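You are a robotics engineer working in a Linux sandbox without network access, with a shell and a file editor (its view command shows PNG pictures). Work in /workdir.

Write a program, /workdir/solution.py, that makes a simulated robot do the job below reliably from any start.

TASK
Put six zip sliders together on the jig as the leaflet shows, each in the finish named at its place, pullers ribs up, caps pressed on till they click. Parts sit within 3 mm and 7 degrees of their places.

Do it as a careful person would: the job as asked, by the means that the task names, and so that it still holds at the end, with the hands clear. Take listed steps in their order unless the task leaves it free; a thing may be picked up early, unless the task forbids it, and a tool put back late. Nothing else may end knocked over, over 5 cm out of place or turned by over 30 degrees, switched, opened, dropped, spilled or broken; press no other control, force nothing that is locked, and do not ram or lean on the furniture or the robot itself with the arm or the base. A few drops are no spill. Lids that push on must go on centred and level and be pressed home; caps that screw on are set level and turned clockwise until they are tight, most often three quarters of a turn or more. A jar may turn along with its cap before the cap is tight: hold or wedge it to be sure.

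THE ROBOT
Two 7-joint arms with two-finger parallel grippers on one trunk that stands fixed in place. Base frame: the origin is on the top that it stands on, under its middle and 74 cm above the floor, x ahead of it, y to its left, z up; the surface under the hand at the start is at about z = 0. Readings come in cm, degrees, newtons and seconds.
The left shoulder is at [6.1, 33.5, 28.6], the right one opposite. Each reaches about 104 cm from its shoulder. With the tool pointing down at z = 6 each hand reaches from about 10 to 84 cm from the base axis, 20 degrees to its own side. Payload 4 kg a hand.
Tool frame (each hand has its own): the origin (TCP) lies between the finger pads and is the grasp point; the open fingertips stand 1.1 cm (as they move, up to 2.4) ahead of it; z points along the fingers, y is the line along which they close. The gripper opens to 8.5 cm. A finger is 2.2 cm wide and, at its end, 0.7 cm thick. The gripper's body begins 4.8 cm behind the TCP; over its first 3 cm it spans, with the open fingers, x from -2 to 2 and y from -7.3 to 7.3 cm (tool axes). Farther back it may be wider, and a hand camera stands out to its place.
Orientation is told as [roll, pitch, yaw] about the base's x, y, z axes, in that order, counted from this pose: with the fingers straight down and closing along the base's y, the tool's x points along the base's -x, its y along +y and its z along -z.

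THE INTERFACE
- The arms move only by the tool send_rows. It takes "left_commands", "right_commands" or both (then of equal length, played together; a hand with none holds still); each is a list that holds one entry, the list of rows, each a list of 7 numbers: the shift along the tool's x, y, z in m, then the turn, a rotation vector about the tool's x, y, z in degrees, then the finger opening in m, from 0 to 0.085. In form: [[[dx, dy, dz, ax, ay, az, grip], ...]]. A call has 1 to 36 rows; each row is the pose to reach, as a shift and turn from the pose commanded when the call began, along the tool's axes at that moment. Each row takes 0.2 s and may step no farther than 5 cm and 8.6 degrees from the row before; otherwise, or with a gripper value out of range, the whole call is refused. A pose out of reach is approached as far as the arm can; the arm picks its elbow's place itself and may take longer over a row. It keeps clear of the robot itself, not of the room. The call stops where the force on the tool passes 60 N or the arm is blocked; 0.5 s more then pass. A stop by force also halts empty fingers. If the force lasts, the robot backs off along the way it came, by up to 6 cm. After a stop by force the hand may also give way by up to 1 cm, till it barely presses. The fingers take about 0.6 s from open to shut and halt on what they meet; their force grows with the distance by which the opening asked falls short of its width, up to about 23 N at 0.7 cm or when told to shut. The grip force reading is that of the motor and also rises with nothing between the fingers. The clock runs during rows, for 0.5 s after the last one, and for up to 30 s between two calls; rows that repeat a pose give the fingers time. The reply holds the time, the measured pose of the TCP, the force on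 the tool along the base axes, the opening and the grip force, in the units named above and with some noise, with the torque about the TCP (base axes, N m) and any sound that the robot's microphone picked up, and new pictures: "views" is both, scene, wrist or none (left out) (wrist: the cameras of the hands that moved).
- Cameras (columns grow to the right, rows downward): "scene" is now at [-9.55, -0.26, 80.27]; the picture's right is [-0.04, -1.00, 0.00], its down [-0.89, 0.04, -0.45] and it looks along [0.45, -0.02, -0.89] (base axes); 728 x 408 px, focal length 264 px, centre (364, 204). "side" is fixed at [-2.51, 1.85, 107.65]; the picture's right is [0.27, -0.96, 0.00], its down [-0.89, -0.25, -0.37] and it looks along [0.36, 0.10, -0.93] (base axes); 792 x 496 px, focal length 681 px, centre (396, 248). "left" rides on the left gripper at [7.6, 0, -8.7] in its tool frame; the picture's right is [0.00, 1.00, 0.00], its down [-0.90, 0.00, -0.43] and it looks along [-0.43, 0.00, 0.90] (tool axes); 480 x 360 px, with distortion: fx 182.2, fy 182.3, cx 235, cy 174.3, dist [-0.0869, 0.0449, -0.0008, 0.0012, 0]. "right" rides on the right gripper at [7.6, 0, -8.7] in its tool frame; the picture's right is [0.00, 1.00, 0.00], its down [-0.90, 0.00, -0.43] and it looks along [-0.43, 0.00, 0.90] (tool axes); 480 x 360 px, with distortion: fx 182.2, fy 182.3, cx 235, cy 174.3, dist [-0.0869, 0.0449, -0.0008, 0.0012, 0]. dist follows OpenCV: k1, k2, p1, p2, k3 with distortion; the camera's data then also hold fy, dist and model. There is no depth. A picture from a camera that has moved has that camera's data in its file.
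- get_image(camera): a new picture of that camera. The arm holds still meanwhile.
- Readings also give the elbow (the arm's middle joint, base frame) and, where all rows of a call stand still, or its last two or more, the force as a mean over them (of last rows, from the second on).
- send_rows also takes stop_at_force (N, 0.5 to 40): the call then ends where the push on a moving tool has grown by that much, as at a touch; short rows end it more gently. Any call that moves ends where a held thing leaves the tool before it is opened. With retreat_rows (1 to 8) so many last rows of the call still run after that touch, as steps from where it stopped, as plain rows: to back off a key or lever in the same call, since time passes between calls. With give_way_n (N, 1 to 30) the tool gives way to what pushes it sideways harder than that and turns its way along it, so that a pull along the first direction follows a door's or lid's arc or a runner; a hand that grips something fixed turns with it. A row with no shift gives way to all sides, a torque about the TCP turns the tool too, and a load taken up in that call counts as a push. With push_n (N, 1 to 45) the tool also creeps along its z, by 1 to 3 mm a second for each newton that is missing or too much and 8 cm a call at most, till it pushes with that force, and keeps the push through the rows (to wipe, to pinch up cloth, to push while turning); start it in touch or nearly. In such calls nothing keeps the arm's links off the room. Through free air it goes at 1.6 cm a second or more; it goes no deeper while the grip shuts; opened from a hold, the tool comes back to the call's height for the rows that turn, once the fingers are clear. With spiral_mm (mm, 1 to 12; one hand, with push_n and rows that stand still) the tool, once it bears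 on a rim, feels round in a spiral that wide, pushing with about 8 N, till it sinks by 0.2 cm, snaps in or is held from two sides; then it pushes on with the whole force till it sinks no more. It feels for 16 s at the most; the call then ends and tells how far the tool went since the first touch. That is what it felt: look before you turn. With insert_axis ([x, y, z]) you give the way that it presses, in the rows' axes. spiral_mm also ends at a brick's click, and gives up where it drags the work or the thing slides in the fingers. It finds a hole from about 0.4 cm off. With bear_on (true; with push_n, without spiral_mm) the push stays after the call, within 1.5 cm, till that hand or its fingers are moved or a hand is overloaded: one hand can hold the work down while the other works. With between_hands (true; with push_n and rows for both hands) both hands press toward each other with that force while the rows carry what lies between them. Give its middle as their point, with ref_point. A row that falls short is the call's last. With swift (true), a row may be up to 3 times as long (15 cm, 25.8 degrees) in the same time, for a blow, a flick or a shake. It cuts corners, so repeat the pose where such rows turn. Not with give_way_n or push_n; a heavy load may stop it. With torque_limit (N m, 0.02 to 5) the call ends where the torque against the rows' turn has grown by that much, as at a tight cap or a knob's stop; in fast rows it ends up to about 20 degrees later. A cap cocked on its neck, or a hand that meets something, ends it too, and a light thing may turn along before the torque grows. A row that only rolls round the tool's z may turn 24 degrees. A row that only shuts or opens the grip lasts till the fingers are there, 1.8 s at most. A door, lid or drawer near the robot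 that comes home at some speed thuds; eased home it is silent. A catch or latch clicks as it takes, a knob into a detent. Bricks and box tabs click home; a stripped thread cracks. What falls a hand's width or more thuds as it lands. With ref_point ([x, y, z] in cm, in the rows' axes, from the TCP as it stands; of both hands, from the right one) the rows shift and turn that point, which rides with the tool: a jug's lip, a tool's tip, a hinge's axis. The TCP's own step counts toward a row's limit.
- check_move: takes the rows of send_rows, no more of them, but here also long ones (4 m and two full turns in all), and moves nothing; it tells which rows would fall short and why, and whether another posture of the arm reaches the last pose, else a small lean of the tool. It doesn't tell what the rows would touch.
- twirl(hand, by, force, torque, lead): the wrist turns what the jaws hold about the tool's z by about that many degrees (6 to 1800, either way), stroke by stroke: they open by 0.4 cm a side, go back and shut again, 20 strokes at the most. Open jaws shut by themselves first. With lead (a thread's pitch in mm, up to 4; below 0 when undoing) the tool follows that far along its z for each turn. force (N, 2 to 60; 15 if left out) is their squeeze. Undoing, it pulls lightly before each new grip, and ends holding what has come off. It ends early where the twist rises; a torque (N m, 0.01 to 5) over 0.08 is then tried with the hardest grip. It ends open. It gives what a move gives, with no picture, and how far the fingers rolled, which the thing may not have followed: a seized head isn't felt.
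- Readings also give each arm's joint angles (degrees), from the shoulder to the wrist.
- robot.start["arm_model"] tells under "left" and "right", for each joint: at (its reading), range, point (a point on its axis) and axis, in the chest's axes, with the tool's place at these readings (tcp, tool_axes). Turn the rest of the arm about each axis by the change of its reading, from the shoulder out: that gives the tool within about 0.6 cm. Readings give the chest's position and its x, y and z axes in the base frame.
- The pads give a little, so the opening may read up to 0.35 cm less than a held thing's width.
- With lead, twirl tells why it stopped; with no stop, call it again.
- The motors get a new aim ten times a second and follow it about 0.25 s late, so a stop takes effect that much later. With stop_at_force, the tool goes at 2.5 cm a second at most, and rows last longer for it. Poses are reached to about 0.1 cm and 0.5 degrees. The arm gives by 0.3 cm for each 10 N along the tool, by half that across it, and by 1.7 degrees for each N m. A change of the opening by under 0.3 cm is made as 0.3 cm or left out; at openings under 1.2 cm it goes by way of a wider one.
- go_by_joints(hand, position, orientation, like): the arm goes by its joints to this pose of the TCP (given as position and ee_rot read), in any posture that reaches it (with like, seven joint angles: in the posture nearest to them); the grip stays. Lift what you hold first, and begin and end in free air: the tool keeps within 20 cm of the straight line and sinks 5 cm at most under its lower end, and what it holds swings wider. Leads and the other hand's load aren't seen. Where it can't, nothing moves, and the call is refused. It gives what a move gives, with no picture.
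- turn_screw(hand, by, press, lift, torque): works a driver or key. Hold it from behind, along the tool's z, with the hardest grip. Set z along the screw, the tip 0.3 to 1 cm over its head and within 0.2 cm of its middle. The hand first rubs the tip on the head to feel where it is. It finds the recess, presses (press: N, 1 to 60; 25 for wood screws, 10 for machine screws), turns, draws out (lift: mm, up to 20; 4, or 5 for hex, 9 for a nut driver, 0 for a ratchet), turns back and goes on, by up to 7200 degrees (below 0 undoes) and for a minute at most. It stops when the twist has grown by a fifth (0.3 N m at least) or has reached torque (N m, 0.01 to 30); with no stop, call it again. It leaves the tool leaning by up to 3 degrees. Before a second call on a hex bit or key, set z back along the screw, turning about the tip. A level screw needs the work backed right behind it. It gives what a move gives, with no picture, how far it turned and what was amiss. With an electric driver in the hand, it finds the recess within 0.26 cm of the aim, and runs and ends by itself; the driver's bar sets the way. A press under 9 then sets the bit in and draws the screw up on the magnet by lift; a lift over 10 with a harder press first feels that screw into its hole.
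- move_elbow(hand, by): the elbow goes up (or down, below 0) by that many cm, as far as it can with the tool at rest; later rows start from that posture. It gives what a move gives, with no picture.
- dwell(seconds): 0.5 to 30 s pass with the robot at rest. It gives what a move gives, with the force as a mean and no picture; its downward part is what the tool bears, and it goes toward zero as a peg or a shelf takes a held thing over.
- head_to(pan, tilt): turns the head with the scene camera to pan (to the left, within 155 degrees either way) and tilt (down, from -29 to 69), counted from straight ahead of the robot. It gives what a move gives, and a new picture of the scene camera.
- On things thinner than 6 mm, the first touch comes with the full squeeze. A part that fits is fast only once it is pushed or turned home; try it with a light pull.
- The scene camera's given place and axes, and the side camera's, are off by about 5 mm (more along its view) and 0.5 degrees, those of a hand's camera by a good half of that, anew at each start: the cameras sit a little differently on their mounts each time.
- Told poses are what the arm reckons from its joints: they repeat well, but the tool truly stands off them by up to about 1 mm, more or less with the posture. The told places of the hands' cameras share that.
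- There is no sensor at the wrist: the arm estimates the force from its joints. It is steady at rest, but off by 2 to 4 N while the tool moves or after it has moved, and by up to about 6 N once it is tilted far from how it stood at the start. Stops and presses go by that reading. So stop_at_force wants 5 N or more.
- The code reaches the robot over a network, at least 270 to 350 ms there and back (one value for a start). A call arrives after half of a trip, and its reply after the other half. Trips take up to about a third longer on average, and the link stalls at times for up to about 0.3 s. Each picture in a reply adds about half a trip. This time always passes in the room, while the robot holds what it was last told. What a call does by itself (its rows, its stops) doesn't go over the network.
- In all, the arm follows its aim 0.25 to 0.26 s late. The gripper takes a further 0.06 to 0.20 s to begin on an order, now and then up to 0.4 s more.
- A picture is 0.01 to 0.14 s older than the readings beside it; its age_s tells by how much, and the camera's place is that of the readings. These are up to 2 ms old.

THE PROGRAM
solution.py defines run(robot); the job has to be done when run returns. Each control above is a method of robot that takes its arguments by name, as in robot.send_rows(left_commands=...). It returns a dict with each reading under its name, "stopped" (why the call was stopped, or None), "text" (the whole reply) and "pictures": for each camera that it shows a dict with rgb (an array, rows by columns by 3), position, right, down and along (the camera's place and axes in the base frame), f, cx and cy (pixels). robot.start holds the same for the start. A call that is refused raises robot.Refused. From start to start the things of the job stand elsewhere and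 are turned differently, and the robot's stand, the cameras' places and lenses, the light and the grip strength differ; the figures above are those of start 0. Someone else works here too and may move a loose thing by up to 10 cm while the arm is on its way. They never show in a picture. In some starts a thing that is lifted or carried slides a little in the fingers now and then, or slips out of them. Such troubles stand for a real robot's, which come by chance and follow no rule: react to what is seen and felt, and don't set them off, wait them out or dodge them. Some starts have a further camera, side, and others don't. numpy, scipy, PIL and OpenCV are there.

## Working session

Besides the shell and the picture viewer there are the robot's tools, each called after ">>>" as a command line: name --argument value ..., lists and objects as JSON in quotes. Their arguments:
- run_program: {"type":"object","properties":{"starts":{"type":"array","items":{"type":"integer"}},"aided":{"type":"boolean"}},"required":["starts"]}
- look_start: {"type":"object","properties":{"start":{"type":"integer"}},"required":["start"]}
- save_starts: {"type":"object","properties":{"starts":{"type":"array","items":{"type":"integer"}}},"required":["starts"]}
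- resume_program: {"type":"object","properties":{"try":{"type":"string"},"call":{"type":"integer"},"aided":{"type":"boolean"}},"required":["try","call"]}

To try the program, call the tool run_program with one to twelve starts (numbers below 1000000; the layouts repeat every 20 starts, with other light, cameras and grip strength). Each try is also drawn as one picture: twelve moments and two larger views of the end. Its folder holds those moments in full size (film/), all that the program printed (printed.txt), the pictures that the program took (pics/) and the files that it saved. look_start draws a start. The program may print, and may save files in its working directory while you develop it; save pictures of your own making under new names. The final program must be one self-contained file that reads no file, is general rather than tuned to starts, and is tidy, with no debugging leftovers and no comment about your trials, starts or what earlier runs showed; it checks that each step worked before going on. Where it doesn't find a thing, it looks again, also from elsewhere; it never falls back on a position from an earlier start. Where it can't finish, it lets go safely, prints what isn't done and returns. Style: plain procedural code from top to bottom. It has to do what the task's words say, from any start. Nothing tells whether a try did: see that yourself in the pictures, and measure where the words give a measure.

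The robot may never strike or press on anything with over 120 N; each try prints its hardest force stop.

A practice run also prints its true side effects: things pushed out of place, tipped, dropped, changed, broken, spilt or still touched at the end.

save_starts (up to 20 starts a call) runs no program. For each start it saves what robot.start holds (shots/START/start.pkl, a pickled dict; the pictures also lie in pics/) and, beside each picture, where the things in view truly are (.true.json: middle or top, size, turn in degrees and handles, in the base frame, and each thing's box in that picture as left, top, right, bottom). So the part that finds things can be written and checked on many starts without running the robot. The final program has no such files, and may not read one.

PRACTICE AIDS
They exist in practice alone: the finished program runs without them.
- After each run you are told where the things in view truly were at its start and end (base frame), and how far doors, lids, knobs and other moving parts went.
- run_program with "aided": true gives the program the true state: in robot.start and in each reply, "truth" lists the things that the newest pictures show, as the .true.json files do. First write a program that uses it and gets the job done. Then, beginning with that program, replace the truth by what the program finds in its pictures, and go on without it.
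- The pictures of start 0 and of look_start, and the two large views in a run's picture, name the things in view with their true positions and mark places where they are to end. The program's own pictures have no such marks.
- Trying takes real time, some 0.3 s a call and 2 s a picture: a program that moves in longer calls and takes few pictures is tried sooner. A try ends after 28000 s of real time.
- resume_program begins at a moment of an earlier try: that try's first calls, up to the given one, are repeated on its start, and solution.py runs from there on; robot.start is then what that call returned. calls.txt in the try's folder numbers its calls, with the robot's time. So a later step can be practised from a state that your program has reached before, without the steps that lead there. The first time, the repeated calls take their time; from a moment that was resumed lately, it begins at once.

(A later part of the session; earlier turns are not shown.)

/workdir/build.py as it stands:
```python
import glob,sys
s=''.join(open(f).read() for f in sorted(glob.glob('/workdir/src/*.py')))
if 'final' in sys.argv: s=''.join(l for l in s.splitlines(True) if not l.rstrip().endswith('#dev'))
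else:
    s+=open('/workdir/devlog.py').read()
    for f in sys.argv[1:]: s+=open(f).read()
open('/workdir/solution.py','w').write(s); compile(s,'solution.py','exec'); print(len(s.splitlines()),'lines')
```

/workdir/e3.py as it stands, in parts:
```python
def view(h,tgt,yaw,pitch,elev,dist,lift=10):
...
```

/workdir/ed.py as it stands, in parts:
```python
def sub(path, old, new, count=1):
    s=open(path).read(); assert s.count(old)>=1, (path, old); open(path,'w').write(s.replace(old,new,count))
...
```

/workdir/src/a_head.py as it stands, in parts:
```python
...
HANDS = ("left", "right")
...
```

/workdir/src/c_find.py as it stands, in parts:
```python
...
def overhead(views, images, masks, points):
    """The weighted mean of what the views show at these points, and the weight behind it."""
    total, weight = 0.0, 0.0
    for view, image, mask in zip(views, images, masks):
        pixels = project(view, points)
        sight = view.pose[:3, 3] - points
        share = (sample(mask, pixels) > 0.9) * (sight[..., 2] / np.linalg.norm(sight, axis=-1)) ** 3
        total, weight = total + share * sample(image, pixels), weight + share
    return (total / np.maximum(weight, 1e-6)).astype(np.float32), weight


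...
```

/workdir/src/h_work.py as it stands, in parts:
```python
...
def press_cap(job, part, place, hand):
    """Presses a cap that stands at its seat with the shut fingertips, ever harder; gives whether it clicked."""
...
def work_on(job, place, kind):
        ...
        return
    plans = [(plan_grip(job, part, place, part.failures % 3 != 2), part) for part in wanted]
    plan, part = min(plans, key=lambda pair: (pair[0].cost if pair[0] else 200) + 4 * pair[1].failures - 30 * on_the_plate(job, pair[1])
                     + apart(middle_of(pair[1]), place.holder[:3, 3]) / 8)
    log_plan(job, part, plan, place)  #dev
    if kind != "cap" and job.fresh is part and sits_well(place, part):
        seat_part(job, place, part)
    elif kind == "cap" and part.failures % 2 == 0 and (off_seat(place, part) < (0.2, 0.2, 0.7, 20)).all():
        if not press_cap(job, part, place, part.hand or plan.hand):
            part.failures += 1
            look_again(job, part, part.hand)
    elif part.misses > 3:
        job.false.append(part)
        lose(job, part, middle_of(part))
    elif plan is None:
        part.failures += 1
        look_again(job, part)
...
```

```bash
cd /workdir; cat devlog.py dv.py mkres.py lv.py ed.py t14.py t16.py; free -m; nproc; ls runs; du -sh runs; df -h . | tail -1
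```

```text
import pickle, time
LOG, STATES = [], []
def _r(v, n=2): return np.round(np.asarray(v, float), n).tolist()
def _truth(job, kind, p):
    T = [t for t in job.now.get("truth") or [] if kind in t["name"] and apart(t["centre"], p) < 3]
    if not T: return ""
    t = min(T, key=lambda t: apart(t["centre"], p))
    return "T[%s %s y%d t%d]" % (t["name"][0], _r(np.subtract(t["centre"], p)), wrap(t["yaw"] + 90), t["tilt"])
def _pose(kind, pose): return "%s y%.0f t%.0f" % (_r(apply(pose, SHAPES[kind].middle)), heading(pose[:, 0]), angle_between(pose[:3, 2], (0, 0, 1)))
def log_call(job, hand, aim):
    job.calls = getattr(job, "calls", 0) + 1
    t = job.now["text"]
    if job.now["stopped"] or "out of reach" in t or "leant" in t:
        print("  !! call", job.calls, hand, job.now[hand + "_position"], "aim", _r(aim[:3, 3], 1), str(job.now["stopped"])[:70], [l[:120] for l in t.split("\n") if "out of reach" in l or "leant" in l])
    elif "heard" in t and "snap" not in t:
        print("  !! call", job.calls, [l[:80] for l in t.split("\n") if "heard" in l])
def log_picture(job, hand):
    LOG.append(dict(tag="c%d" % job.calls, hand=hand, tool=tool_pose(job, hand), width=width(job, hand), cam=job.now["pictures"][hand], truth=job.now.get("truth")))
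def log_found(job, tag, spot, f):
    print(" ", tag, "p%d" % (len(LOG) - 1), _r(spot[:2], 1), f and "%s %s %s %s s%.1f tr%.1f %s %s %s" % (f.finish, f.kind, _pose(f.kind, f.pose), "flat" if f.flat else "LEAN", f.score, f.trust, _r(f.shares), _r(f.colour, 1), _truth(job, f.kind, apply(f.pose, SHAPES[f.kind].middle))))
def log_state(job, hand, tag, part):
    r = job.now
    print("  " + tag, "c%d" % job.calls, r[hand + "_position"], "F", r[hand + "_contact_force"], "w", width(job, hand), "SNAP" if "snap" in r["text"] else "")
def log_seat(job, place, f):
    rel = np.linalg.inv(seat_of(place, f.kind)) @ f.pose
    print("  seat p%d" % (len(LOG) - 1), f.kind, _r(rel[:3, 3]), _r(Rotation.from_matrix(rel[:3, :3]).as_rotvec(degrees=True), 1), "s%.1f" % f.score, _r(f.shares), _truth(job, f.kind, apply(f.pose, SHAPES[f.kind].middle)))
def log_hand(job, hand, part, pose, f):
    rel = np.linalg.inv(pose) @ f.pose
    LOG[-1]["held"] = (part.kind, pose)
    print("  in hand p%d" % (len(LOG) - 1), _r(rel[:3, 3]), _r(Rotation.from_matrix(rel[:3, :3]).as_rotvec(degrees=True), 1), "s%.1f" % f.score, _r(f.shares), _truth(job, part.kind, apply(pose, SHAPES[part.kind].middle)))
def log_plan(job, part, plan, place):
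    job.mark = job.calls
    STATES.append((job.calls, pickle.dumps({k: v for k, v in vars(job).items() if k not in ("robot", "now", "look", "lens", "rest", "ground", "fresh")})))
    print("PLAN t%d c%d" % (job.now["time"], job.calls), [p is place for p in job.places].index(True), part.finish, part.kind, _pose(part.kind, part.pose), plan and "%s w%.1f o%.1f cost %.1f lean %.0f %s" % (plan.hand, plan.width, plan.opening, plan.cost, angle_between(plan.pose[:3, 2], (0, 0, -1)),
          "FIT" if plan.stop is None else "stop " + _pose(part.kind, plan.stop @ np.linalg.inv(plan.grip))))
def log_stock(job):
    print("jig", _r(job.jig[:3, 3]), [p.finish[0] for p in job.places], "t", job.now["time"], "missing", missing(job), len(job.parts))
def log_dump(job):
    print("END t", job.now["time"], "calls", job.calls, "pictures", len(LOG), "cpu %.0f" % time.process_time(), "MB", __import__("resource").getrusage(0).ru_maxrss // 1000)
    pickle.dump(LOG + [dict(tag="job", jig=job.jig, mount=job.mount, shoulder=job.shoulder, states=STATES)], open("log.pkl", "wb"))
"""dev helpers on top of the src pieces"""
import os,glob,pickle,time,sys
os.environ['OMP_NUM_THREADS']='1';os.environ['OPENBLAS_NUM_THREADS']='1'
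for _f in sorted(glob.glob('/workdir/src/[a-y]_*.py')): exec(compile(open(_f).read(),_f,'exec'))
from mont import mont
cv2.setNumThreads(1)
RUNS=sorted(glob.glob('/workdir/runs/007_*'))+sorted(glob.glob('/workdir/runs/016_*'))
def log(r): return pickle.load(open(r+'/log.pkl','rb'))
NOMINAL=frame(CAMERA_AT,CAMERA_AXES)
def overlay(view,items,centre=None,half=(42,42),s=4,text='',hides=None,gamma=.75):
    if centre is None: centre=apply(items[0][1],items[0][0].middle)
    u=np.clip(project(view,centre).round().astype(int),half,np.array([480,360])-half); o=u-half
    im=view.rgb[o[1]:u[1]+half[1],o[0]:u[0]+half[0],::-1]
    im=cv2.resize(np.ascontiguousarray(im),None,fx=s,fy=s,interpolation=cv2.INTER_CUBIC); im=(255*(im/255.)**gamma).astype(np.uint8)
    for shape,pose in items:
        g=in_sight(shape,pose,view,hides or nothing)
        for i,ol in zip(g.seen,g.outline):
            a,b=[((project(view,apply(pose,shape.points[i]+k*shape.tangents[i]))-o+.5)*s-.5)*16 for k in(-.25,.25)]
            cv2.line(im,tuple(a.astype(int).tolist()),tuple(b.astype(int).tolist()),(255,0,255) if ol else (255,255,0),1,cv2.LINE_AA,4)
    im=np.ascontiguousarray(im[::-1,::-1])
    for k,t in enumerate(text.split('\n')): cv2.putText(im,t,(2,12+13*k),0,0.42,(0,0,255),1,cv2.LINE_AA)
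    return im
def show(ims,cols,out='/workdir/v/a.png'): mont(ims,out,cols=cols,flip=False)
np.set_printoptions(precision=2,suppress=True,linewidth=200)
exec(open('/workdir/devlog.py').read())
SH={'left':np.array([6.1,33.5,28.6]),'right':np.array([6.1,-33.5,28.6])}
def fake_job(jig):
    job=SimpleNamespace(jig=jig,board=jig,parts=[],false=[],held=None,shoulder=SH,now={'time':0},calls=0)
    job.places=[SimpleNamespace(y=y,holder=jig@frame((0,y,0)),finish=f,parts={},hand=None) for y,f in zip(HOLDER_YS,'gold black silver black silver gold'.split())]
    note_supports(job); return job
def load_state(run,i=None,call=None):
    L=log(run); S=L[-1]['states']
    c,s=S[i] if i is not None else [x for x in S if x[0]==call][-1]
    job=SimpleNamespace(**pickle.loads(s)); job.fresh=job.look=None; job.board=getattr(job,"board",job.jig); job.easy_joints=getattr(job,"easy_joints",{}); note_supports(job)
    job.now={'time':0,'left_joint angles':[0]*7,'right_joint angles':[0]*7}
    e=next(e for e in L if 'cam' in e)
    job.lens={h:make_view(e['cam'],np.eye(4),job.mount[h],8.5) for h in HANDS}
    return job,L
"""mkres.py RUN CALL [extra.py...] : builds solution.py that goes on from a saved state"""
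import sys,base64,zlib,subprocess
from dv import *
job,L=load_state(sys.argv[1],call=int(sys.argv[2]))
d={k:v for k,v in vars(job).items() if k not in('now','rest','ground')}
d['lens']={h:SimpleNamespace(pose=v.pose,focal=v.focal,centre=v.centre,free=v.free) for h,v in job.lens.items()}
open('/tmp/res.py','w').write('''

import base64, zlib
def begin(robot):
    job = SimpleNamespace(**pickle.loads(zlib.decompress(base64.b64decode(%r))))
    job.robot, job.now = robot, robot.start
    upgrade(job)
    note_supports(job)
    return job
def upgrade(job): pass
def get_bearings(job): return []
_take_stock = take_stock
def take_stock(job, views, doubts=()):
    if views: _take_stock(job, views, doubts)
'''%base64.b64encode(zlib.compress(pickle.dumps(d))))
subprocess.run(['python','build.py','/tmp/res.py']+sys.argv[3:])
import sys,pickle,numpy as np,cv2
from mont import mont
L=[e for e in pickle.load(open(sys.argv[1]+'/log.pkl','rb')) if 'cam' in e]
sel=eval(sys.argv[2]) if len(sys.argv)>2 else range(len(L))
crop=eval(sys.argv[3]) if len(sys.argv)>3 else (140,90,340,280)
sc=float(sys.argv[4]) if len(sys.argv)>4 else 2
cols=int(sys.argv[5]) if len(sys.argv)>5 else 4
ims=[]
for i in sel:
    im=L[i]['cam']['rgb'][crop[1]:crop[3],crop[0]:crop[2],::-1][::-1,::-1]
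    im=cv2.resize(np.ascontiguousarray(im),None,fx=sc,fy=sc,interpolation=cv2.INTER_CUBIC)
    im=(255*(im/255.)**0.75).astype(np.uint8)
    t=L[i]['tag']; cv2.putText(im,'%d %s'%(i,t if isinstance(t,str) else t[0]),(3,16),0,0.55,(0,0,255),2)
    ims.append(im)
mont(ims,'v/a.png',cols=cols,flip=False)
def sub(path, old, new, count=1):
    s=open(path).read(); assert s.count(old)>=1, (path, old); open(path,'w').write(s.replace(old,new,count))
def cut(path, start, end=None):
    s=open(path).read(); i=s.index(start); j=s.index(end,i) if end else len(s); return s[i:j]
def swap(path, start, end, new): sub(path, cut(path,start,end), new)
A,B,C,D,E,F,G,H,Z=['/workdir/src/'+f+'.py' for f in 'a_head b_see c_find d_parts e_move f_stock g_plan h_work z_run'.split()]
# planner on the true layouts
from dv import *
import json
def layout(s):
    T={}
    for f in glob.glob(f'shots/{s}/**/*.true.json',recursive=True):
        d=json.load(open(f)); d=d if isinstance(d,list) else d.get('things',d.get('truth'))
        for t in d: T[(t['name'],tuple(t['centre']))]=t
    P=[t['centre'] for t in T.values() if 'puller' in t['name']]
    return frame((P[0][0]-11.7,max(p[1] for p in P)-13.1,1.9)),[t for t in T.values() if 'slider' in t['name']]
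for s in eval(sys.argv[1]):
    jig,T=layout(s); job=fake_job(jig)
    for t in T:
        if t['tilt']>3: continue
        kind=t['name'].split()[-1]; ax=turn(z=t['yaw']+90); pose=frame(np.array(t['centre'])-ax@SHAPES[kind].middle,ax)
        pose[2,3]=min((0,.9,1.8),key=lambda z:abs(z-pose[2,3]))
        job.parts.append(SimpleNamespace(kind=kind,pose=pose,flat=True,finish=t['name'].split()[0],seated=False,failures=0,misses=0,hand='left' if kind!='cap' else 'right'))
    out=[];t0=time.time()
    for p in job.parts:
        for i,pl in enumerate(job.places):
            if pl.finish!=p.finish: continue
            pl.parts={"body":SimpleNamespace(pose=seat_of(pl,"body"))}; plan=plan_grip(job,p,pl)
            if plan is None: out.append('NONE %s %s'%(p.kind,undo(jig,middle_of(p))))
            elif plan.cost>{'body':12,'cap':5,'puller':9}[p.kind]: out.append('%s%d:%.0f%s'%(p.kind[0],i,plan.cost,plan.hand[0]))
    print(s,round(time.time()-t0),*out)
import sys; sys.argv=['', '[]']
from t14 import *
def make(s):
    jig,T=layout(s); job=fake_job(jig)
    for t in T:
        if t['tilt']>3: continue
        kind=t['name'].split()[-1]; ax=turn(z=t['yaw']+90); pose=frame(np.array(t['centre'])-ax@SHAPES[kind].middle,ax)
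        pose[2,3]=min((0,.9,1.8),key=lambda z:abs(z-pose[2,3]))
        job.parts.append(SimpleNamespace(kind=kind,pose=pose,flat=True,finish=t['name'].split()[0],seated=False,failures=0,misses=0,hand='left' if kind!='cap' else 'right'))
    return job
if __name__=='__main__':
  for s,w in((1,(-12.8,-33)),(6,(-16.4,-30.5))):
    job=make(s); p=min(job.parts,key=lambda p:apart(undo(job.jig,middle_of(p)),w))
    print(job.jig[:3,3],middle_of(p),heading(p.pose[:,0]))
    W=ways_to_take(job,p,carrying_grips(p),obstacles(job,p)); P=np.array([w.pose for w in W]); print(len(W))
    for hand in HANDS:
        r=room(job,hand,P); ro=wrist_rolls(job,hand,P); reach=np.linalg.norm(P[:, :3, 3] - 31 * P[:, :3, 2] - job.shoulder[hand], axis=1)
        seen=set()
        for i in np.argsort(-r):
            k=tuple(np.round(P[i,:3,:3],1).ravel())
            if k in seen: continue
            seen.add(k)
            if len(seen)<7: print(hand,r[i].round(1),ro[i].round(),reach[i].round(1),P[i,:3,2],P[i,:3,0],W[i].width)
               total        used        free      shared  buff/cache   available
Mem:            3984         346        3334          13         528        3638
Swap:              0           0           0
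2
002_start0
003_start16
004_start9
005_start16
006_start6
007_start1
007_start9
008_start9
009_start9
010_start9
011_start9
012_start9
013_start9
014_start9
015_start9
016_start20
016_start23
016_start25
016_start27
016_start32
016_start35
016_start37
016_start39
017_start42
017_start44
018_start42
018_start44
019_start44
020_start44
1.1G	runs
/dev/vda        252G  2.6G   79G   4% /
```

```bash
cd /workdir; python - <<'E'
from ed import *
sub(H,"press_cap(job, part, place, part.hand or plan.hand)","press_cap(job, part, place, part.hand or place.hand or HANDS[int(place.y < 0)])")
sub(D,"    total, weight = 0.0, 0.0\n    for view in views:\n        mask, sight = view.free.copy()","    total, weight = np.zeros((2, *points.shape[:2]))\n    for view in views:\n        mask, sight = view.free.copy()")
E
python build.py
```

```text
1563 lines
```

>>> run_program --starts '[43,45,47,48,50]' --aided true

```text
start 43: the program ran to its end; ended at 2520 s after 850 calls; force stops 0; side effects: none; picture: runs/021_start43/film.png
truly, at the start (base frame, cm): gold slider body middle [42.3, 33.6, 1.7], turned -172.0 degrees; gold slider puller middle [44.5, 11.2, 1.9], turned -93.0 degrees; black slider body middle [26.0, 41.2, 0.8], turned -98.0 degrees; black slider puller middle [44.5, -9.6, 1.9], turned -92.0 degrees; silver slider body middle [20.4, 35.4, 1.5], turned 137.0 degrees; silver slider puller middle [44.5, 16.6, 1.9], turned -88.0 degrees; black slider body middle [19.4, 13.1, 1.3], turned 69.0 degrees; black slider puller middle [44.5, 6.1, 1.9], turned -89.0 degrees; silver slider body middle [25.8, 25.1, 1.7], turned -175.0 degrees; silver slider puller middle [44.5, -4.2, 1.9], turned -87.0 degrees; gold slider body middle [37.0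, 37.9, 1.3], turned -69.0 degrees; gold slider puller middle [44.5, 0.9, 1.9], turned -91.0 degrees; gold slider cap middle [42.2, -20.0, 1.3], turned 15.0 degrees; black slider cap middle [29.2, -29.1, 1.3], turned 97.0 degrees; silver slider cap middle [32.7, -22.2, 1.3], turned -57.0 degrees; black slider cap middle [34.5, -19.1, 1.3], turned -79.0 degrees
truly, at the end (base frame, cm): gold slider body middle [31.2, 17.5, 2.7], turned -90.0 degrees; gold slider puller middle [34.0, 17.4, 3.2], turned -89.0 degrees; black slider body middle [31.2, 0.7, 2.7], turned -91.0 degrees; black slider puller middle [33.9, 0.7, 3.2], turned -90.0 degrees; silver slider body middle [31.2, -4.9, 2.7], turned -91.0 degrees; silver slider puller middle [33.8, 6.3, 3.2], turned -90.0 degrees; black slider body middle [31.3, 11.9, 2.7], turned -90.0 degrees; black slider puller middle [34.0, 11.9, 3.2], turned -90.0 degrees; silver slider body middle [31.2, 6.3, 2.7], turned -90.0 degrees; silver slider puller middle [33.8, -4.9, 3.2], turned -90.0 degrees; gold slider body middle [31.2, -10.5, 2.7], turned -90.0 degrees; gold slider puller middle [33.8, -10.5, 3.2], turned -90.0 degrees; gold slider cap middle [27.4, 17.4, 2.3], turned 90.0 degrees; black slider cap middle [30.0, 11.9, 3.5], turned -89.0 degrees; silver slider cap middle [32.8, -22.2, 1.3], turned -57.0 degrees; black slider cap middle [32.2, 11.9, 3.7], turned -89.0 degrees
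45, 0.43, 0.48] [0.1, -1.0] T[b [0.06, 0.05, -0.01] y-180 t0]
PLAN t2298 c790 1 black cap [27.24, 11.75, 2.31] y180 t0 left w0.9 o2.5 cost 2.5 lean 0 FIT
  holder [-0.08 -0.03 -0.  ] [0.42 0.26 0.3 ]
  seat p377 body [0.01, 0.07, -0.0] [-0.0, -0.0, 1.1] s0.6 [0.36, 0.37, 0.37] T[b [0.08, 0.02, 0.0] y1 t0]
  seat p377 puller [0.05, 0.02, -0.05] [0.4, 1.3, 0.1] s1.0 [0.3, 0.32, 0.38] T[b [0.1, 0.05, 0.11] y0 t0]
  check 0.06 [0.53]
  shut c798 [27.28, 11.73, 4.57] F [-1.6, -0.1, 1.3] w 0.91 
  in hand p379 [0.01, -0.0, -0.0] [-0.0, -1.3, 0.0] s0.2 [0.58] T[b [0.01, -0.0, 0.07] y1 t0]
  over [-0.68 -0.    0.8 ] c804 [30.07, 11.87, 6.47] F [-25.3, -1.1, 14.8] w 0.91 
  set 0.39 c805 [30.72, 11.87, 6.06] F [-28.5, -1.2, 23.5] w 0.91 
  press 0.30: 0.27 c810 [30.75, 11.94, 6.48] F [-3.9, 2.5, 19.5] w 0.0 
  press 0.70: 0.26 c811 [30.76, 11.94, 6.47] F [-5.7, 4.0, 27.6] w 0.0 
  press 0.95: 0.25 c812 [30.77, 11.94, 6.46] F [-7.0, 3.4, 35.8] w 0.0 
  press 1.20: 0.25 c813 [30.77, 11.93, 6.46] F [-7.8, 5.8, 41.9] w 0.0 
  press 1.50: 0.24 c814 [30.77, 11.94, 6.45] F [-9.1, 5.1, 50.0] w 0.0 
  seat p382 cap [-0.73, 0.02, 0.25] [-0.2, -0.1, 0.1] s0.1 [0.19, 0.28, 0.39] T[b [-0.05, 0.02, -0.16] y1 t10]
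  seat p382 cap [-0.73, 0.02, 0.25] [-0.2, -0.1, 0.1] s0.1 [0.19, 0.28, 0.39] T[b [-0.05, 0.02, -0.16] y1 t10]
  again p382 [30.8, 11.9] None
lost black cap [30.8, 11.9, 3.8]
  seat p388 cap [-0.71, 0.05, 0.28] [-0.0, -0.3, 2.2] s-0.2 [0.14, 0.28, 0.29] T[b [-0.08, -0.01, -0.19] y1 t10]
  examine p388 [30.8, 11.9] None
  examine p388 [33.6, 11.9] None
  examine p388 [32.8, 13.9] None
  examine p388 [30.8, 14.7] None
  examine p388 [28.8, 13.9] None
  examine p388 [28.0, 11.9] None
  examine p388 [28.8, 9.9] None
  examine p388 [30.8, 9.1] None
  examine p388 [32.8, 9.9] None
  examine p391 [28.3, 17.6] None
  seat p394 cap [-0.64, 0.07, 0.41] [0.1, -1.0, -2.7] s-0.2 [0.24, 0.23, 0.28] T[b [-0.14, -0.03, -0.32] y1 t10]
  examine p394 [29.8, 11.8] None
  seat p397 cap [0.25, 0.02, 0.61] [-0.6, -1.1, -2.2] s0.2 [0.33, 0.36, 0.23] 
  examine p397 [29.8, 6.2] None
  examine p408 [49.8, -29.4] None
  examine p411 [49.9, 36.0] None
END t 2513.3 calls 849 pictures 412 cpu 386 MB 725
Not done: the gold cap at place 1 from the left.
Not done: the black cap at place 2 from the left.
Not done: the silver cap at place 3 from the left.
Not done: the black cap at place 4 from the left.
Not done: the silver cap at place 5 from the left.
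Not done: the gold cap at place 6 from the left.

start 45: the program ran to its end; ended at 2509 s after 773 calls; force stops 0; side effects: none; picture: runs/021_start45/film.png
truly, at the start (base frame, cm): gold slider body middle [18.9, 29.2, 1.7], turned -162.0 degrees; gold slider puller middle [39.5, 16.2, 1.9], turned -93.0 degrees; black slider body middle [26.7, 47.0, 0.8], turned 1.0 degrees; black slider puller middle [39.5, -4.6, 1.9], turned -92.0 degrees; silver slider body middle [18.9, 43.1, 0.8], turned -73.0 degrees; silver slider puller middle [39.5, 21.6, 1.9], turned -88.0 degrees; black slider body middle [37.0, 31.1, 1.7], turned -92.0 degrees; black slider puller middle [39.5, 11.2, 1.9], turned -89.0 degrees; silver slider body middle [42.5, 38.3, 1.7], turned 4.0 degrees; silver slider puller middle [39.5, 0.9, 1.9], turned -87.0 degrees; gold slider body middle [34.4, 45.6, 0.8], turned 47.0 degrees; gold slider puller middle [39.5, 5.9, 1.9], turned -91.0 degrees; gold slider cap middle [32.6, -14.5, 1.3], turned 128.0 degrees; black slider cap middle [14.9, -24.9, 0.5], turned 14.0 degrees; silver slider cap middle [29.5, -20.3, 1.3], turned -93.0 degrees; black slider cap middle [26.9, -15.5, 1.3], turned 52.0 degrees
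truly, at the end (base frame, cm): gold slider body middle [26.0, 22.5, 2.7], turned -89.0 degrees; gold slider puller middle [28.7, 22.6, 3.2], turned -90.0 degrees; black slider body middle [26.0, 5.7, 2.7], turned -90.0 degrees; black slider puller middle [39.5, -4.6, 1.9], turned -92.0 degrees; silver slider body middle [26.0, 11.3, 2.7], turned -90.0 degrees; silver slider puller middle [39.5, 21.6, 1.9], turned -88.0 degrees; black slider body middle [26.0, 16.9, 2.7], turned -90.0 degrees; black slider puller middle [28.9, 16.9, 3.4], turned -90.0 degrees; silver slider body middle [22.3, 0.2, 2.7], turned -90.0 degrees; silver slider puller middle [39.5, 0.9, 1.9], turned -87.0 degrees; gold slider body middle [26.0, -5.5, 2.7], turned -90.0 degrees; gold slider puller middle [39.4, 5.9, 1.9], turned -92.0 degrees; gold slider cap middle [25.8, 22.5, 3.4], turned 91.0 degrees; black slider cap middle [14.9, -24.9, 0.5], turned 14.0 degrees; silver slider cap middle [29.5, -20.3, 1.3], turned -93.0 degrees; black slider cap middle [26.9, -15.5, 1.3], turned 52.0 degrees
4, -0.04, 0.1] y0 t6]
  holder [-0.09 -0.03  0.  ] [0.36 0.36 0.33]
  seat p364 body [-0.02, -0.09, -0.0] [-0.0, -0.0, 0.1] s1.3 [0.51, 0.54, 0.52] T[b [0.05, -0.01, 0.0] y0 t0]
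  seat p364 puller [0.34, 0.08, 0.52] [0.3, -1.7, 2.1] s0.6 [0.28, 0.28, 0.3] T[b [-0.01, -0.15, -0.26] y0 t6]
  again p364 [28.9, 16.9] None
lost black puller [28.9, 16.9, 3.3]
  seat p370 puller [0.46, -0.04, 0.19] [-0.5, 6.0, 0.5] s1.9 [0.34, 0.36, 0.28] T[b [-0.15, -0.03, 0.07] y0 t6]
  examine p370 [28.9, 16.9] None
  seat p370 puller [0.46, -0.04, 0.19] [-0.5, 6.0, 0.5] s1.9 [0.34, 0.36, 0.28] T[b [-0.15, -0.03, 0.07] y0 t6]
  examine p370 [31.7, 16.9] black puller [29.05, 16.88, 3.3] y0 t7 LEAN s2.2 tr0.7 [0.38, 0.4, 0.3] [0.0, -0.9] T[b [-0.15, 0.02, 0.1] y0 t6]
  examine p370 [30.8, 18.9] None
  examine p370 [28.9, 19.7] None
  examine p370 [26.9, 18.9] None
  seat p370 puller [0.46, -0.04, 0.19] [-0.5, 6.0, 0.5] s1.9 [0.34, 0.36, 0.28] T[b [-0.15, -0.03, 0.07] y0 t6]
  examine p370 [26.1, 16.9] black puller [29.05, 16.88, 3.3] y0 t7 LEAN s2.2 tr0.7 [0.38, 0.4, 0.3] [0.0, -0.9] T[b [-0.15, 0.02, 0.1] y0 t6]
  examine p370 [26.9, 15.0] None
  examine p370 [28.9, 14.1] None
  examine p370 [30.8, 15.0] None
  examine p373 [37.8, 21.7] None
  examine p376 [24.8, 22.8] None
  examine p379 [24.8, 11.4] None
  examine p390 [44.7, -24.1] None
  !! call 751 left [15.86, -23.1, 7.53] aim [16.1, -23.6, 7.6] None ['left hand out of reach, approached as far as the arm can: row 3 (row 3: the arm would meet the other arm; short by 0.6 c']
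  examine p393 [15.9, -24.8] None
  examine p396 [41.4, 5.7] None
  examine p399 [44.7, -24.1] None
  examine p402 [50.7, -16.1] None
  examine p405 [31.5, -7.6] None
  examine p408 [31.8, 25.4] gold puller [28.62, 22.59, 3.44] y-1 t26 LEAN s3.4 tr0.6 [0.49, 0.48, 0.25] [1.6, -0.4] T[g [0.08, 0.01, -0.24] y0 t0]
  examine p411 [44.5, 41.1] None
END t 2500.5 calls 772 pictures 412 cpu 555 MB 721
Not done: the black puller at place 2 from the left.
Not done: the black cap at place 2 from the left.
Not done: the silver puller at place 3 from the left.
Not done: the silver cap at place 3 from the left.
Not done: the black puller at place 4 from the left.
Not done: the black cap at place 4 from the left.
Not done: the silver body at place 5 from the left.
Not done: the silver puller at place 5 from the left.
Not done: the silver cap at place 5 from the left.
Not done: the gold puller at place 6 from the left.
Not done: the gold cap at place 6 from the left.

start 47: the program ran to its end; ended at 2154 s after 725 calls; force stops 0; side effects: none; picture: runs/021_start47/film.png
truly, at the start (base frame, cm): gold slider body middle [34.5, 16.1, 1.7], turned -78.0 degrees; gold slider puller middle [44.5, 1.2, 1.9], turned -93.0 degrees; black slider body middle [33.9, 23.9, 1.7], turned -29.0 degrees; black slider puller middle [44.5, -19.6, 1.9], turned -92.0 degrees; silver slider body middle [44.4, 25.8, 1.7], turned 103.0 degrees; silver slider puller middle [44.5, 6.6, 1.9], turned -88.0 degrees; black slider body middle [49.4, 17.8, 1.7], turned 156.0 degrees; black slider puller middle [44.5, -3.8, 1.9], turned -89.0 degrees; silver slider body middle [20.5, 15.1, 1.6], turned -47.0 degrees; silver slider puller middle [44.5, -14.1, 1.9], turned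 -87.0 degrees; gold slider body middle [25.7, 32.6, 0.8], turned 55.0 degrees; gold slider puller middle [44.5, -9.1, 1.9], turned -91.0 degrees; gold slider cap middle [45.3, -31.2, 1.3], turned -101.0 degrees; black slider cap middle [29.4, -43.7, 0.4], turned 55.0 degrees; silver slider cap middle [37.5, -35.0, 1.3], turned -179.0 degrees; black slider cap middle [35.7, -31.6, 1.3], turned 89.0 degrees
truly, at the end (base frame, cm): gold slider body middle [31.0, 7.5, 2.7], turned -90.0 degrees; gold slider puller middle [33.7, 7.5, 3.2], turned -90.0 degrees; black slider body middle [31.0, 1.9, 2.7], turned -89.0 degrees; black slider puller middle [33.6, -9.2, 3.2], turned -90.0 degrees; silver slider body middle [31.1, -3.7, 2.7], turned -91.0 degrees; silver slider puller middle [33.7, -3.7, 3.2], turned -90.0 degrees; black slider body middle [31.0, -9.3, 2.7], turned -90.0 degrees; black slider puller middle [33.7, 1.9, 3.2], turned -90.0 degrees; silver slider body middle [31.1, -14.9, 2.7], turned -90.0 degrees; silver slider puller middle [33.6, -14.9, 3.2], turned -90.0 degrees; gold slider body middle [31.1, -20.5, 2.7], turned -90.0 degrees; gold slider puller middle [33.6, -20.5, 3.2], turned -91.0 degrees; gold slider cap middle [30.8, 7.5, 3.4], turned 90.0 degrees; black slider cap middle [30.8, -9.3, 3.4], turned -90.0 degrees; silver slider cap middle [41.9, -11.2, 1.3], turned 146.0 degrees; black slider cap middle [30.8, 1.9, 3.4], turned 91.0 degrees
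41.8, -11.3] silver cap [41.81, -11.33, 1.3] y55 t0 flat s2.8 tr1.7 [0.61, 0.59, 0.33] [-0.1, 0.5] T[s [0.09, 0.13, -0.0] y-124 t0]
PLAN t2030 c676 4 silver cap [41.81, -11.33, 1.3] y55 t0 None
  again p394 [41.8, -11.3] silver cap [41.81, -11.35, 1.3] y56 t0 flat s2.9 tr1.8 [0.65, 0.58, 0.36] [-0.1, 0.5] T[s [0.09, 0.15, -0.0] y-124 t0]
PLAN t2039 c679 4 silver cap [41.81, -11.35, 1.3] y56 t0 None
  again p397 [41.8, -11.3] silver cap [41.81, -11.35, 1.3] y56 t0 flat s2.7 tr1.6 [0.58, 0.59, 0.29] [-0.1, 0.5] T[s [0.09, 0.15, -0.0] y-124 t0]
PLAN t2048 c682 4 silver cap [41.81, -11.35, 1.3] y56 t0 None
  again p400 [41.8, -11.3] silver cap [41.8, -11.35, 1.3] y56 t0 flat s2.3 tr1.4 [0.58, 0.52, 0.31] [-0.1, 0.5] T[s [0.1, 0.15, 0.0] y-124 t0]
PLAN t2056 c685 4 silver cap [41.8, -11.35, 1.3] y56 t0 None
  again p403 [41.8, -11.4] silver cap [41.81, -11.35, 1.3] y55 t0 flat s2.7 tr1.6 [0.54, 0.58, 0.32] [-0.1, 0.5] T[s [0.09, 0.15, -0.0] y-124 t0]
PLAN t2065 c688 4 silver cap [41.81, -11.35, 1.3] y55 t0 None
  again p406 [41.8, -11.3] silver cap [41.79, -11.35, 1.3] y56 t0 flat s3.0 tr1.8 [0.63, 0.6, 0.36] [-0.1, 0.5] T[s [0.11, 0.15, -0.0] y-124 t0]
PLAN t2074 c691 5 gold cap [41.91, -35.28, 1.3] y166 t0 right w0.9 o2.5 cost 6.4 lean 0 stop [27.32, -17.67, 2.36] y180 t0
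  check 0.15 [0.6]
  shut c696 [41.92, -35.22, 3.45] F [0.6, -1.2, 0.4] w 0.92 
  set down c699 [27.33, -17.68, 4.5] F [0.8, -0.8, 1.3] w 0.92 
  again p410 [27.3, -17.7] gold cap [27.48, -17.67, 2.29] y1 t0 flat s2.5 tr1.0 [0.36, 0.45, 0.35] [1.4, -0.3] 
PLAN t2108 c704 5 gold cap [27.48, -17.67, 2.29] y1 t0 right w0.9 o2.5 cost 0.1 lean 0 FIT
  holder [-0.11 -0.06  0.  ] [0.27 0.2  0.19]
  seat p413 body [0.02, 0.1, -0.0] [0.0, -0.0, 0.2] s3.4 [0.53, 0.68, 0.44] T[g [0.03, 0.04, -0.0] y-1 t0]
  seat p413 puller [-0.05, 0.04, -0.05] [0.1, 1.5, 0.4] s10.2 [0.64, 0.65, 0.62] T[g [-0.05, -0.04, 0.11] y-1 t0]
  check 0.07 [0.57]
  shut c711 [27.53, -17.67, 4.51] F [1.5, -0.9, 1.2] w 0.92 
  in hand p415 [0.02, -0.0, -0.0] [0.0, 2.0, -0.0] s0.5 [0.52] 
  over [0.03 0.03 0.61] c716 [30.88, -20.41, 6.24] F [-0.8, -2.1, 2.2] w 0.92 
  set 0.41 c717 [30.9, -20.45, 6.04] F [-2.2, -2.6, 11.8] w 0.92 
  press 0.30: 0.10 c722 [30.85, -20.34, 6.31] F [-0.9, -0.7, 13.4] w 0.0 
  press 0.70: -0.04 c723 [30.84, -20.37, 6.17] F [-2.3, -0.9, 20.7] w 0.0 SNAP
END t 2150.9 calls 724 pictures 416 cpu 303 MB 613
Not done: the silver cap at place 3 from the left.
Not done: the silver cap at place 5 from the left.

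start 48: the program ran to its end; ended at 2533 s after 726 calls; force stops 0; side effects: none; picture: runs/021_start48/film.png
truly, at the start (base frame, cm): gold slider body middle [40.1, 21.8, 1.7], turned -169.0 degrees; gold slider puller middle [39.5, 6.2, 1.9], turned -93.0 degrees; black slider body middle [29.7, 37.8, 0.8], turned -64.0 degrees; black slider puller middle [39.5, -14.6, 1.9], turned -92.0 degrees; silver slider body middle [37.0, 27.3, 1.7], turned -95.0 degrees; silver slider puller middle [39.5, 11.6, 1.9], turned -88.0 degrees; black slider body middle [16.8, 22.1, 1.7], turned -4.0 degrees; black slider puller middle [39.5, 1.2, 1.9], turned -89.0 degrees; silver slider body middle [24.0, 20.4, 1.7], turned 142.0 degrees; silver slider puller middle [39.5, -9.1, 1.9], turned -87.0 degrees; gold slider body middle [23.8, 37.6, 0.8], turned -3.0 degrees; gold slider puller middle [39.5, -4.1, 1.9], turned -91.0 degrees; gold slider cap middle [37.0, -24.1, 1.3], turned -83.0 degrees; black slider cap middle [19.2, -39.8, 0.4], turned -29.0 degrees; silver slider cap middle [32.2, -33.5, 1.3], turned -52.0 degrees; black slider cap middle [29.5, -24.1, 1.3], turned -79.0 degrees
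truly, at the end (base frame, cm): gold slider body middle [26.0, 12.5, 2.7], turned -90.0 degrees; gold slider puller middle [28.7, 12.5, 3.2], turned -89.0 degrees; black slider body middle [26.0, -4.3, 2.7], turned -90.0 degrees; black slider puller middle [39.7, -14.6, 2.2], turned -90.0 degrees; silver slider body middle [26.0, 1.3, 2.7], turned -90.0 degrees; silver slider puller middle [39.5, 11.6, 1.9], turned -88.0 degrees; black slider body middle [26.1, 6.9, 2.7], turned -90.0 degrees; black slider puller middle [40.4, -14.6, 1.9], turned -90.0 degrees; silver slider body middle [26.1, -9.9, 2.7], turned -90.0 degrees; silver slider puller middle [39.5, -9.1, 1.9], turned -87.0 degrees; gold slider body middle [26.1, -15.5, 2.7], turned -90.0 degrees; gold slider puller middle [39.5, -4.1, 1.9], turned -91.0 degrees; gold slider cap middle [25.8, 12.5, 3.4], turned -90.0 degrees; black slider cap middle [19.2, -39.8, 0.4], turned -29.0 degrees; silver slider cap middle [32.2, -33.5, 1.3], turned -52.0 degrees; black slider cap middle [29.5, -24.1, 1.3], turned -79.0 degrees
r [-0.01, 0.02, 0.7] [0.1, 2.7, -0.1] s2.7 [0.51, 0.39, 0.27] T[b [-0.05, 0.01, -0.14] y-1 t7]
  again p393 [28.7, 6.9] black puller [28.65, 6.89, 3.84] y-1 t3 flat s2.7 tr0.8 [0.51, 0.39, 0.27] [-0.0, -1.0] T[b [-0.05, 0.01, -0.14] y-1 t7]
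PLAN t2448 c695 1 black puller [28.65, 6.89, 3.84] y-1 t3 right w1.7 o3.3 cost 3.6 lean 18 FIT
  holder [ 0.04 -0.04 -0.  ] [0.41 0.49 0.43]
  seat p396 body [-0.05, 0.07, -0.0] [-0.0, -0.0, -0.3] s1.5 [0.54, 0.36, 0.46] T[b [0.11, -0.0, -0.0] y0 t0]
  check 0.15 [0.4]
  shut c702 [28.59, 6.92, 5.99] F [0.5, 1.5, -0.3] w 1.72 
  in hand p398 [0.03, 0.01, -0.0] [-0.0, 2.5, -0.0] s2.7 [0.47] T[b [-0.02, -0.04, -0.08] y0 t4]
  !! call 707 right [28.47, 6.9, 6.03] aim [28.4, 6.9, 5.3] stopped in row 3 (right hand): the force on the tool changed by as muc []
  laid c707 [28.47, 6.9, 6.03] F [1.0, 0.8, 0.5] w 1.68 
  seat p401 puller [-0.02, 0.0, 0.63] [-2.2, 3.6, -0.6] s3.7 [0.39, 0.46, 0.39] T[b [-0.0, 0.04, -0.07] y-1 t7]
  holder [ 0.03 -0.02 -0.  ] [0.32 0.46 0.47]
  seat p401 body [-0.01, 0.08, -0.0] [-0.0, -0.0, 0.3] s1.5 [0.4, 0.35, 0.52] T[b [0.09, -0.03, -0.0] y0 t0]
  seat p401 puller [-0.08, -0.0, 0.54] [-1.6, 6.1, 0.2] s3.9 [0.33, 0.45, 0.38] T[b [0.03, 0.01, 0.02] y-1 t7]
  again p401 [28.6, 6.9] black puller [28.57, 6.89, 3.68] y-1 t6 flat s3.9 tr1.0 [0.33, 0.45, 0.38] [-0.0, -1.0] T[b [0.03, 0.01, 0.02] y-1 t7]
PLAN t2491 c712 1 black puller [28.57, 6.89, 3.68] y-1 t6 right w1.7 o3.3 cost 9.6 lean 21 stop [39.62, -14.54, 2.31] y-0 t12
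  check 0.13 [0.39]
  shut c716 [29.24, 7.0, 5.8] F [1.8, 2.0, 2.3] w 1.72 
  !! call 720 right [39.6, -14.61, 4.71] aim [39.6, -14.5, 4.5] stopped in row 3 (right hand): the force on the tool changed by as muc []
  set down c720 [39.6, -14.61, 4.71] F [-1.0, -0.5, 3.0] w 1.72 
  again p405 [39.6, -14.6] black puller [40.31, -14.58, 2.08] y0 t5 LEAN s2.2 tr0.7 [0.35, 0.37, 0.49] [0.0, -0.9] T[b [0.09, -0.02, -0.18] y0 t0]
END t 2527.7 calls 725 pictures 406 cpu 665 MB 758
Not done: the black puller at place 2 from the left.
Not done: the black cap at place 2 from the left.
Not done: the silver puller at place 3 from the left.
Not done: the silver cap at place 3 from the left.
Not done: the black puller at place 4 from the left.
Not done: the black cap at place 4 from the left.
Not done: the silver puller at place 5 from the left.
Not done: the silver cap at place 5 from the left.
Not done: the gold puller at place 6 from the left.
Not done: the gold cap at place 6 from the left.

start 50: the program ran to its end; ended at 2515 s after 681 calls; force stops 1, the hardest at 71 N; side effects: none; picture: runs/021_start50/film.png
truly, at the start (base frame, cm): gold slider body middle [20.9, 22.9, 0.8], turned -69.0 degrees; gold slider puller middle [44.5, -3.8, 1.9], turned -93.0 degrees; black slider body middle [31.6, 17.3, 1.7], turned -136.0 degrees; black slider puller middle [44.5, -24.6, 1.9], turned -92.0 degrees; silver slider body middle [34.4, 11.3, 1.7], turned -42.0 degrees; silver slider puller middle [44.5, 1.6, 1.9], turned -88.0 degrees; black slider body middle [43.1, 19.5, 1.7], turned -151.0 degrees; black slider puller middle [44.5, -8.8, 1.9], turned -89.0 degrees; silver slider body middle [49.0, 18.4, 1.7], turned 139.0 degrees; silver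 slider puller middle [44.5, -19.1, 1.9], turned -87.0 degrees; gold slider body middle [30.5, 26.2, 0.8], turned -57.0 degrees; gold slider puller middle [44.5, -14.1, 1.9], turned -91.0 degrees; gold slider cap middle [42.0, -34.1, 1.3], turned -83.0 degrees; black slider cap middle [21.5, -38.0, 1.3], turned -71.0 degrees; silver slider cap middle [32.4, -38.3, 1.3], turned -175.0 degrees; black slider cap middle [34.5, -34.1, 1.3], turned -79.0 degrees
truly, at the end (base frame, cm): gold slider body middle [20.9, 22.9, 0.8], turned -69.0 degrees; gold slider puller middle [33.6, 2.6, 3.2], turned -90.0 degrees; black slider body middle [31.6, 17.3, 1.7], turned -136.0 degrees; black slider puller middle [42.6, -28.0, 1.0], turned -121.0 degrees; silver slider body middle [34.4, 11.3, 1.7], turned -42.0 degrees; silver slider puller middle [44.5, 1.6, 1.9], turned -88.0 degrees; black slider body middle [43.1, 19.5, 1.7], turned -151.0 degrees; black slider puller middle [44.5, -8.8, 1.9], turned -89.0 degrees; silver slider body middle [49.0, 18.4, 1.7], turned 139.0 degrees; silver slider puller middle [44.3, -19.4, 1.9], turned -86.0 degrees; gold slider body middle [31.0, 2.5, 2.7], turned -90.0 degrees; gold slider puller middle [44.5, -14.1, 1.9], turned -91.0 degrees; gold slider cap middle [33.3, -39.6, 1.4], turned -7.0 degrees; black slider cap middle [21.5, -38.0, 1.3], turned -71.0 degrees; silver slider cap middle [32.4, -38.3, 1.3], turned -177.0 degrees; black slider cap middle [32.6, -35.3, 1.3], turned -73.0 degrees
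he arm can: row 10 (row 10: joint 1, 7 at its end (1 is at the shoulder);']
  !! call 610 right [19.33, -46.07, 8.34] aim [23.5, -52.1, 8.1] None ['right hand out of reach, approached as far as the arm can: row 2 (row 2: joint 1, 7 at its end (1 is at the shoulder); s']
  examine p463 [21.9, -43.8] None
  !! call 614 right [47.8, -60.02, 7.68] aim [47.8, -65.0, 7.6] None ['right hand out of reach, approached as far as the arm can: row 3 (row 3: joint 1 at its end (1 is at the shoulder); shor']
  !! call 616 right [49.5, -59.96, 7.71] aim [55.2, -60.2, 7.6] None ['right hand out of reach, approached as far as the arm can: row 2 (row 2: joint 1 at its end (1 is at the shoulder); shor']
  examine p466 [56.4, -60.2] silver cap [56.8, -60.45, 0.42] y176 t0 flat s1.6 tr0.8 [0.18, 0.44, 0.45] [0.2, 0.1] 
  examine p469 [50.5, 10.0] None
  examine p472 [36.1, -30.2] None
  examine p475 [36.3, -21.4] None
  examine p486 [41.1, -26.6] None
  examine p489 [44.9, -29.2] None
  examine p492 [33.5, -40.4] gold cap [33.31, -39.58, 1.33] y81 t90 LEAN s4.3 tr1.5 [0.47, 0.51, 0.39] [1.4, -0.3] T[g [-0.01, -0.02, 0.07] y83 t90]
  examine p495 [57.6, -47.8] None
  examine p498 [33.5, -40.4] gold cap [33.32, -39.59, 1.35] y81 t90 LEAN s4.7 tr1.8 [0.53, 0.54, 0.44] [1.4, -0.3] T[g [-0.02, -0.01, 0.05] y83 t90]
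  examine p501 [20.7, 22.2] None
  examine p504 [43.7, 18.4] None
  examine p507 [44.9, -29.2] None
  examine p510 [32.5, 16.4] None
  examine p513 [41.1, -26.6] None
  examine p516 [57.6, -47.8] silver cap [56.43, -50.38, 0.41] y90 t0 flat s1.7 tr1.0 [0.49, 0.55, 0.5] [0.1, -0.2] 
  examine p519 [49.7, -44.0] None
END t 2507.9 calls 680 pictures 520 cpu 590 MB 702
Not done: the gold cap at place 1 from the left.
Not done: the black body at place 2 from the left.
Not done: the black puller at place 2 from the left.
Not done: the black cap at place 2 from the left.
Not done: the silver body at place 3 from the left.
Not done: the silver puller at place 3 from the left.
Not done: the silver cap at place 3 from the left.
Not done: the black body at place 4 from the left.
Not done: the black puller at place 4 from the left.
Not done: the black cap at place 4 from the left.
Not done: the silver body at place 5 from the left.
Not done: the silver puller at place 5 from the left.
Not done: the silver cap at place 5 from the left.
Not done: the gold body at place 6 from the left.
Not done: the gold puller at place 6 from the left.
Not done: the gold cap at place 6 from the left.
```

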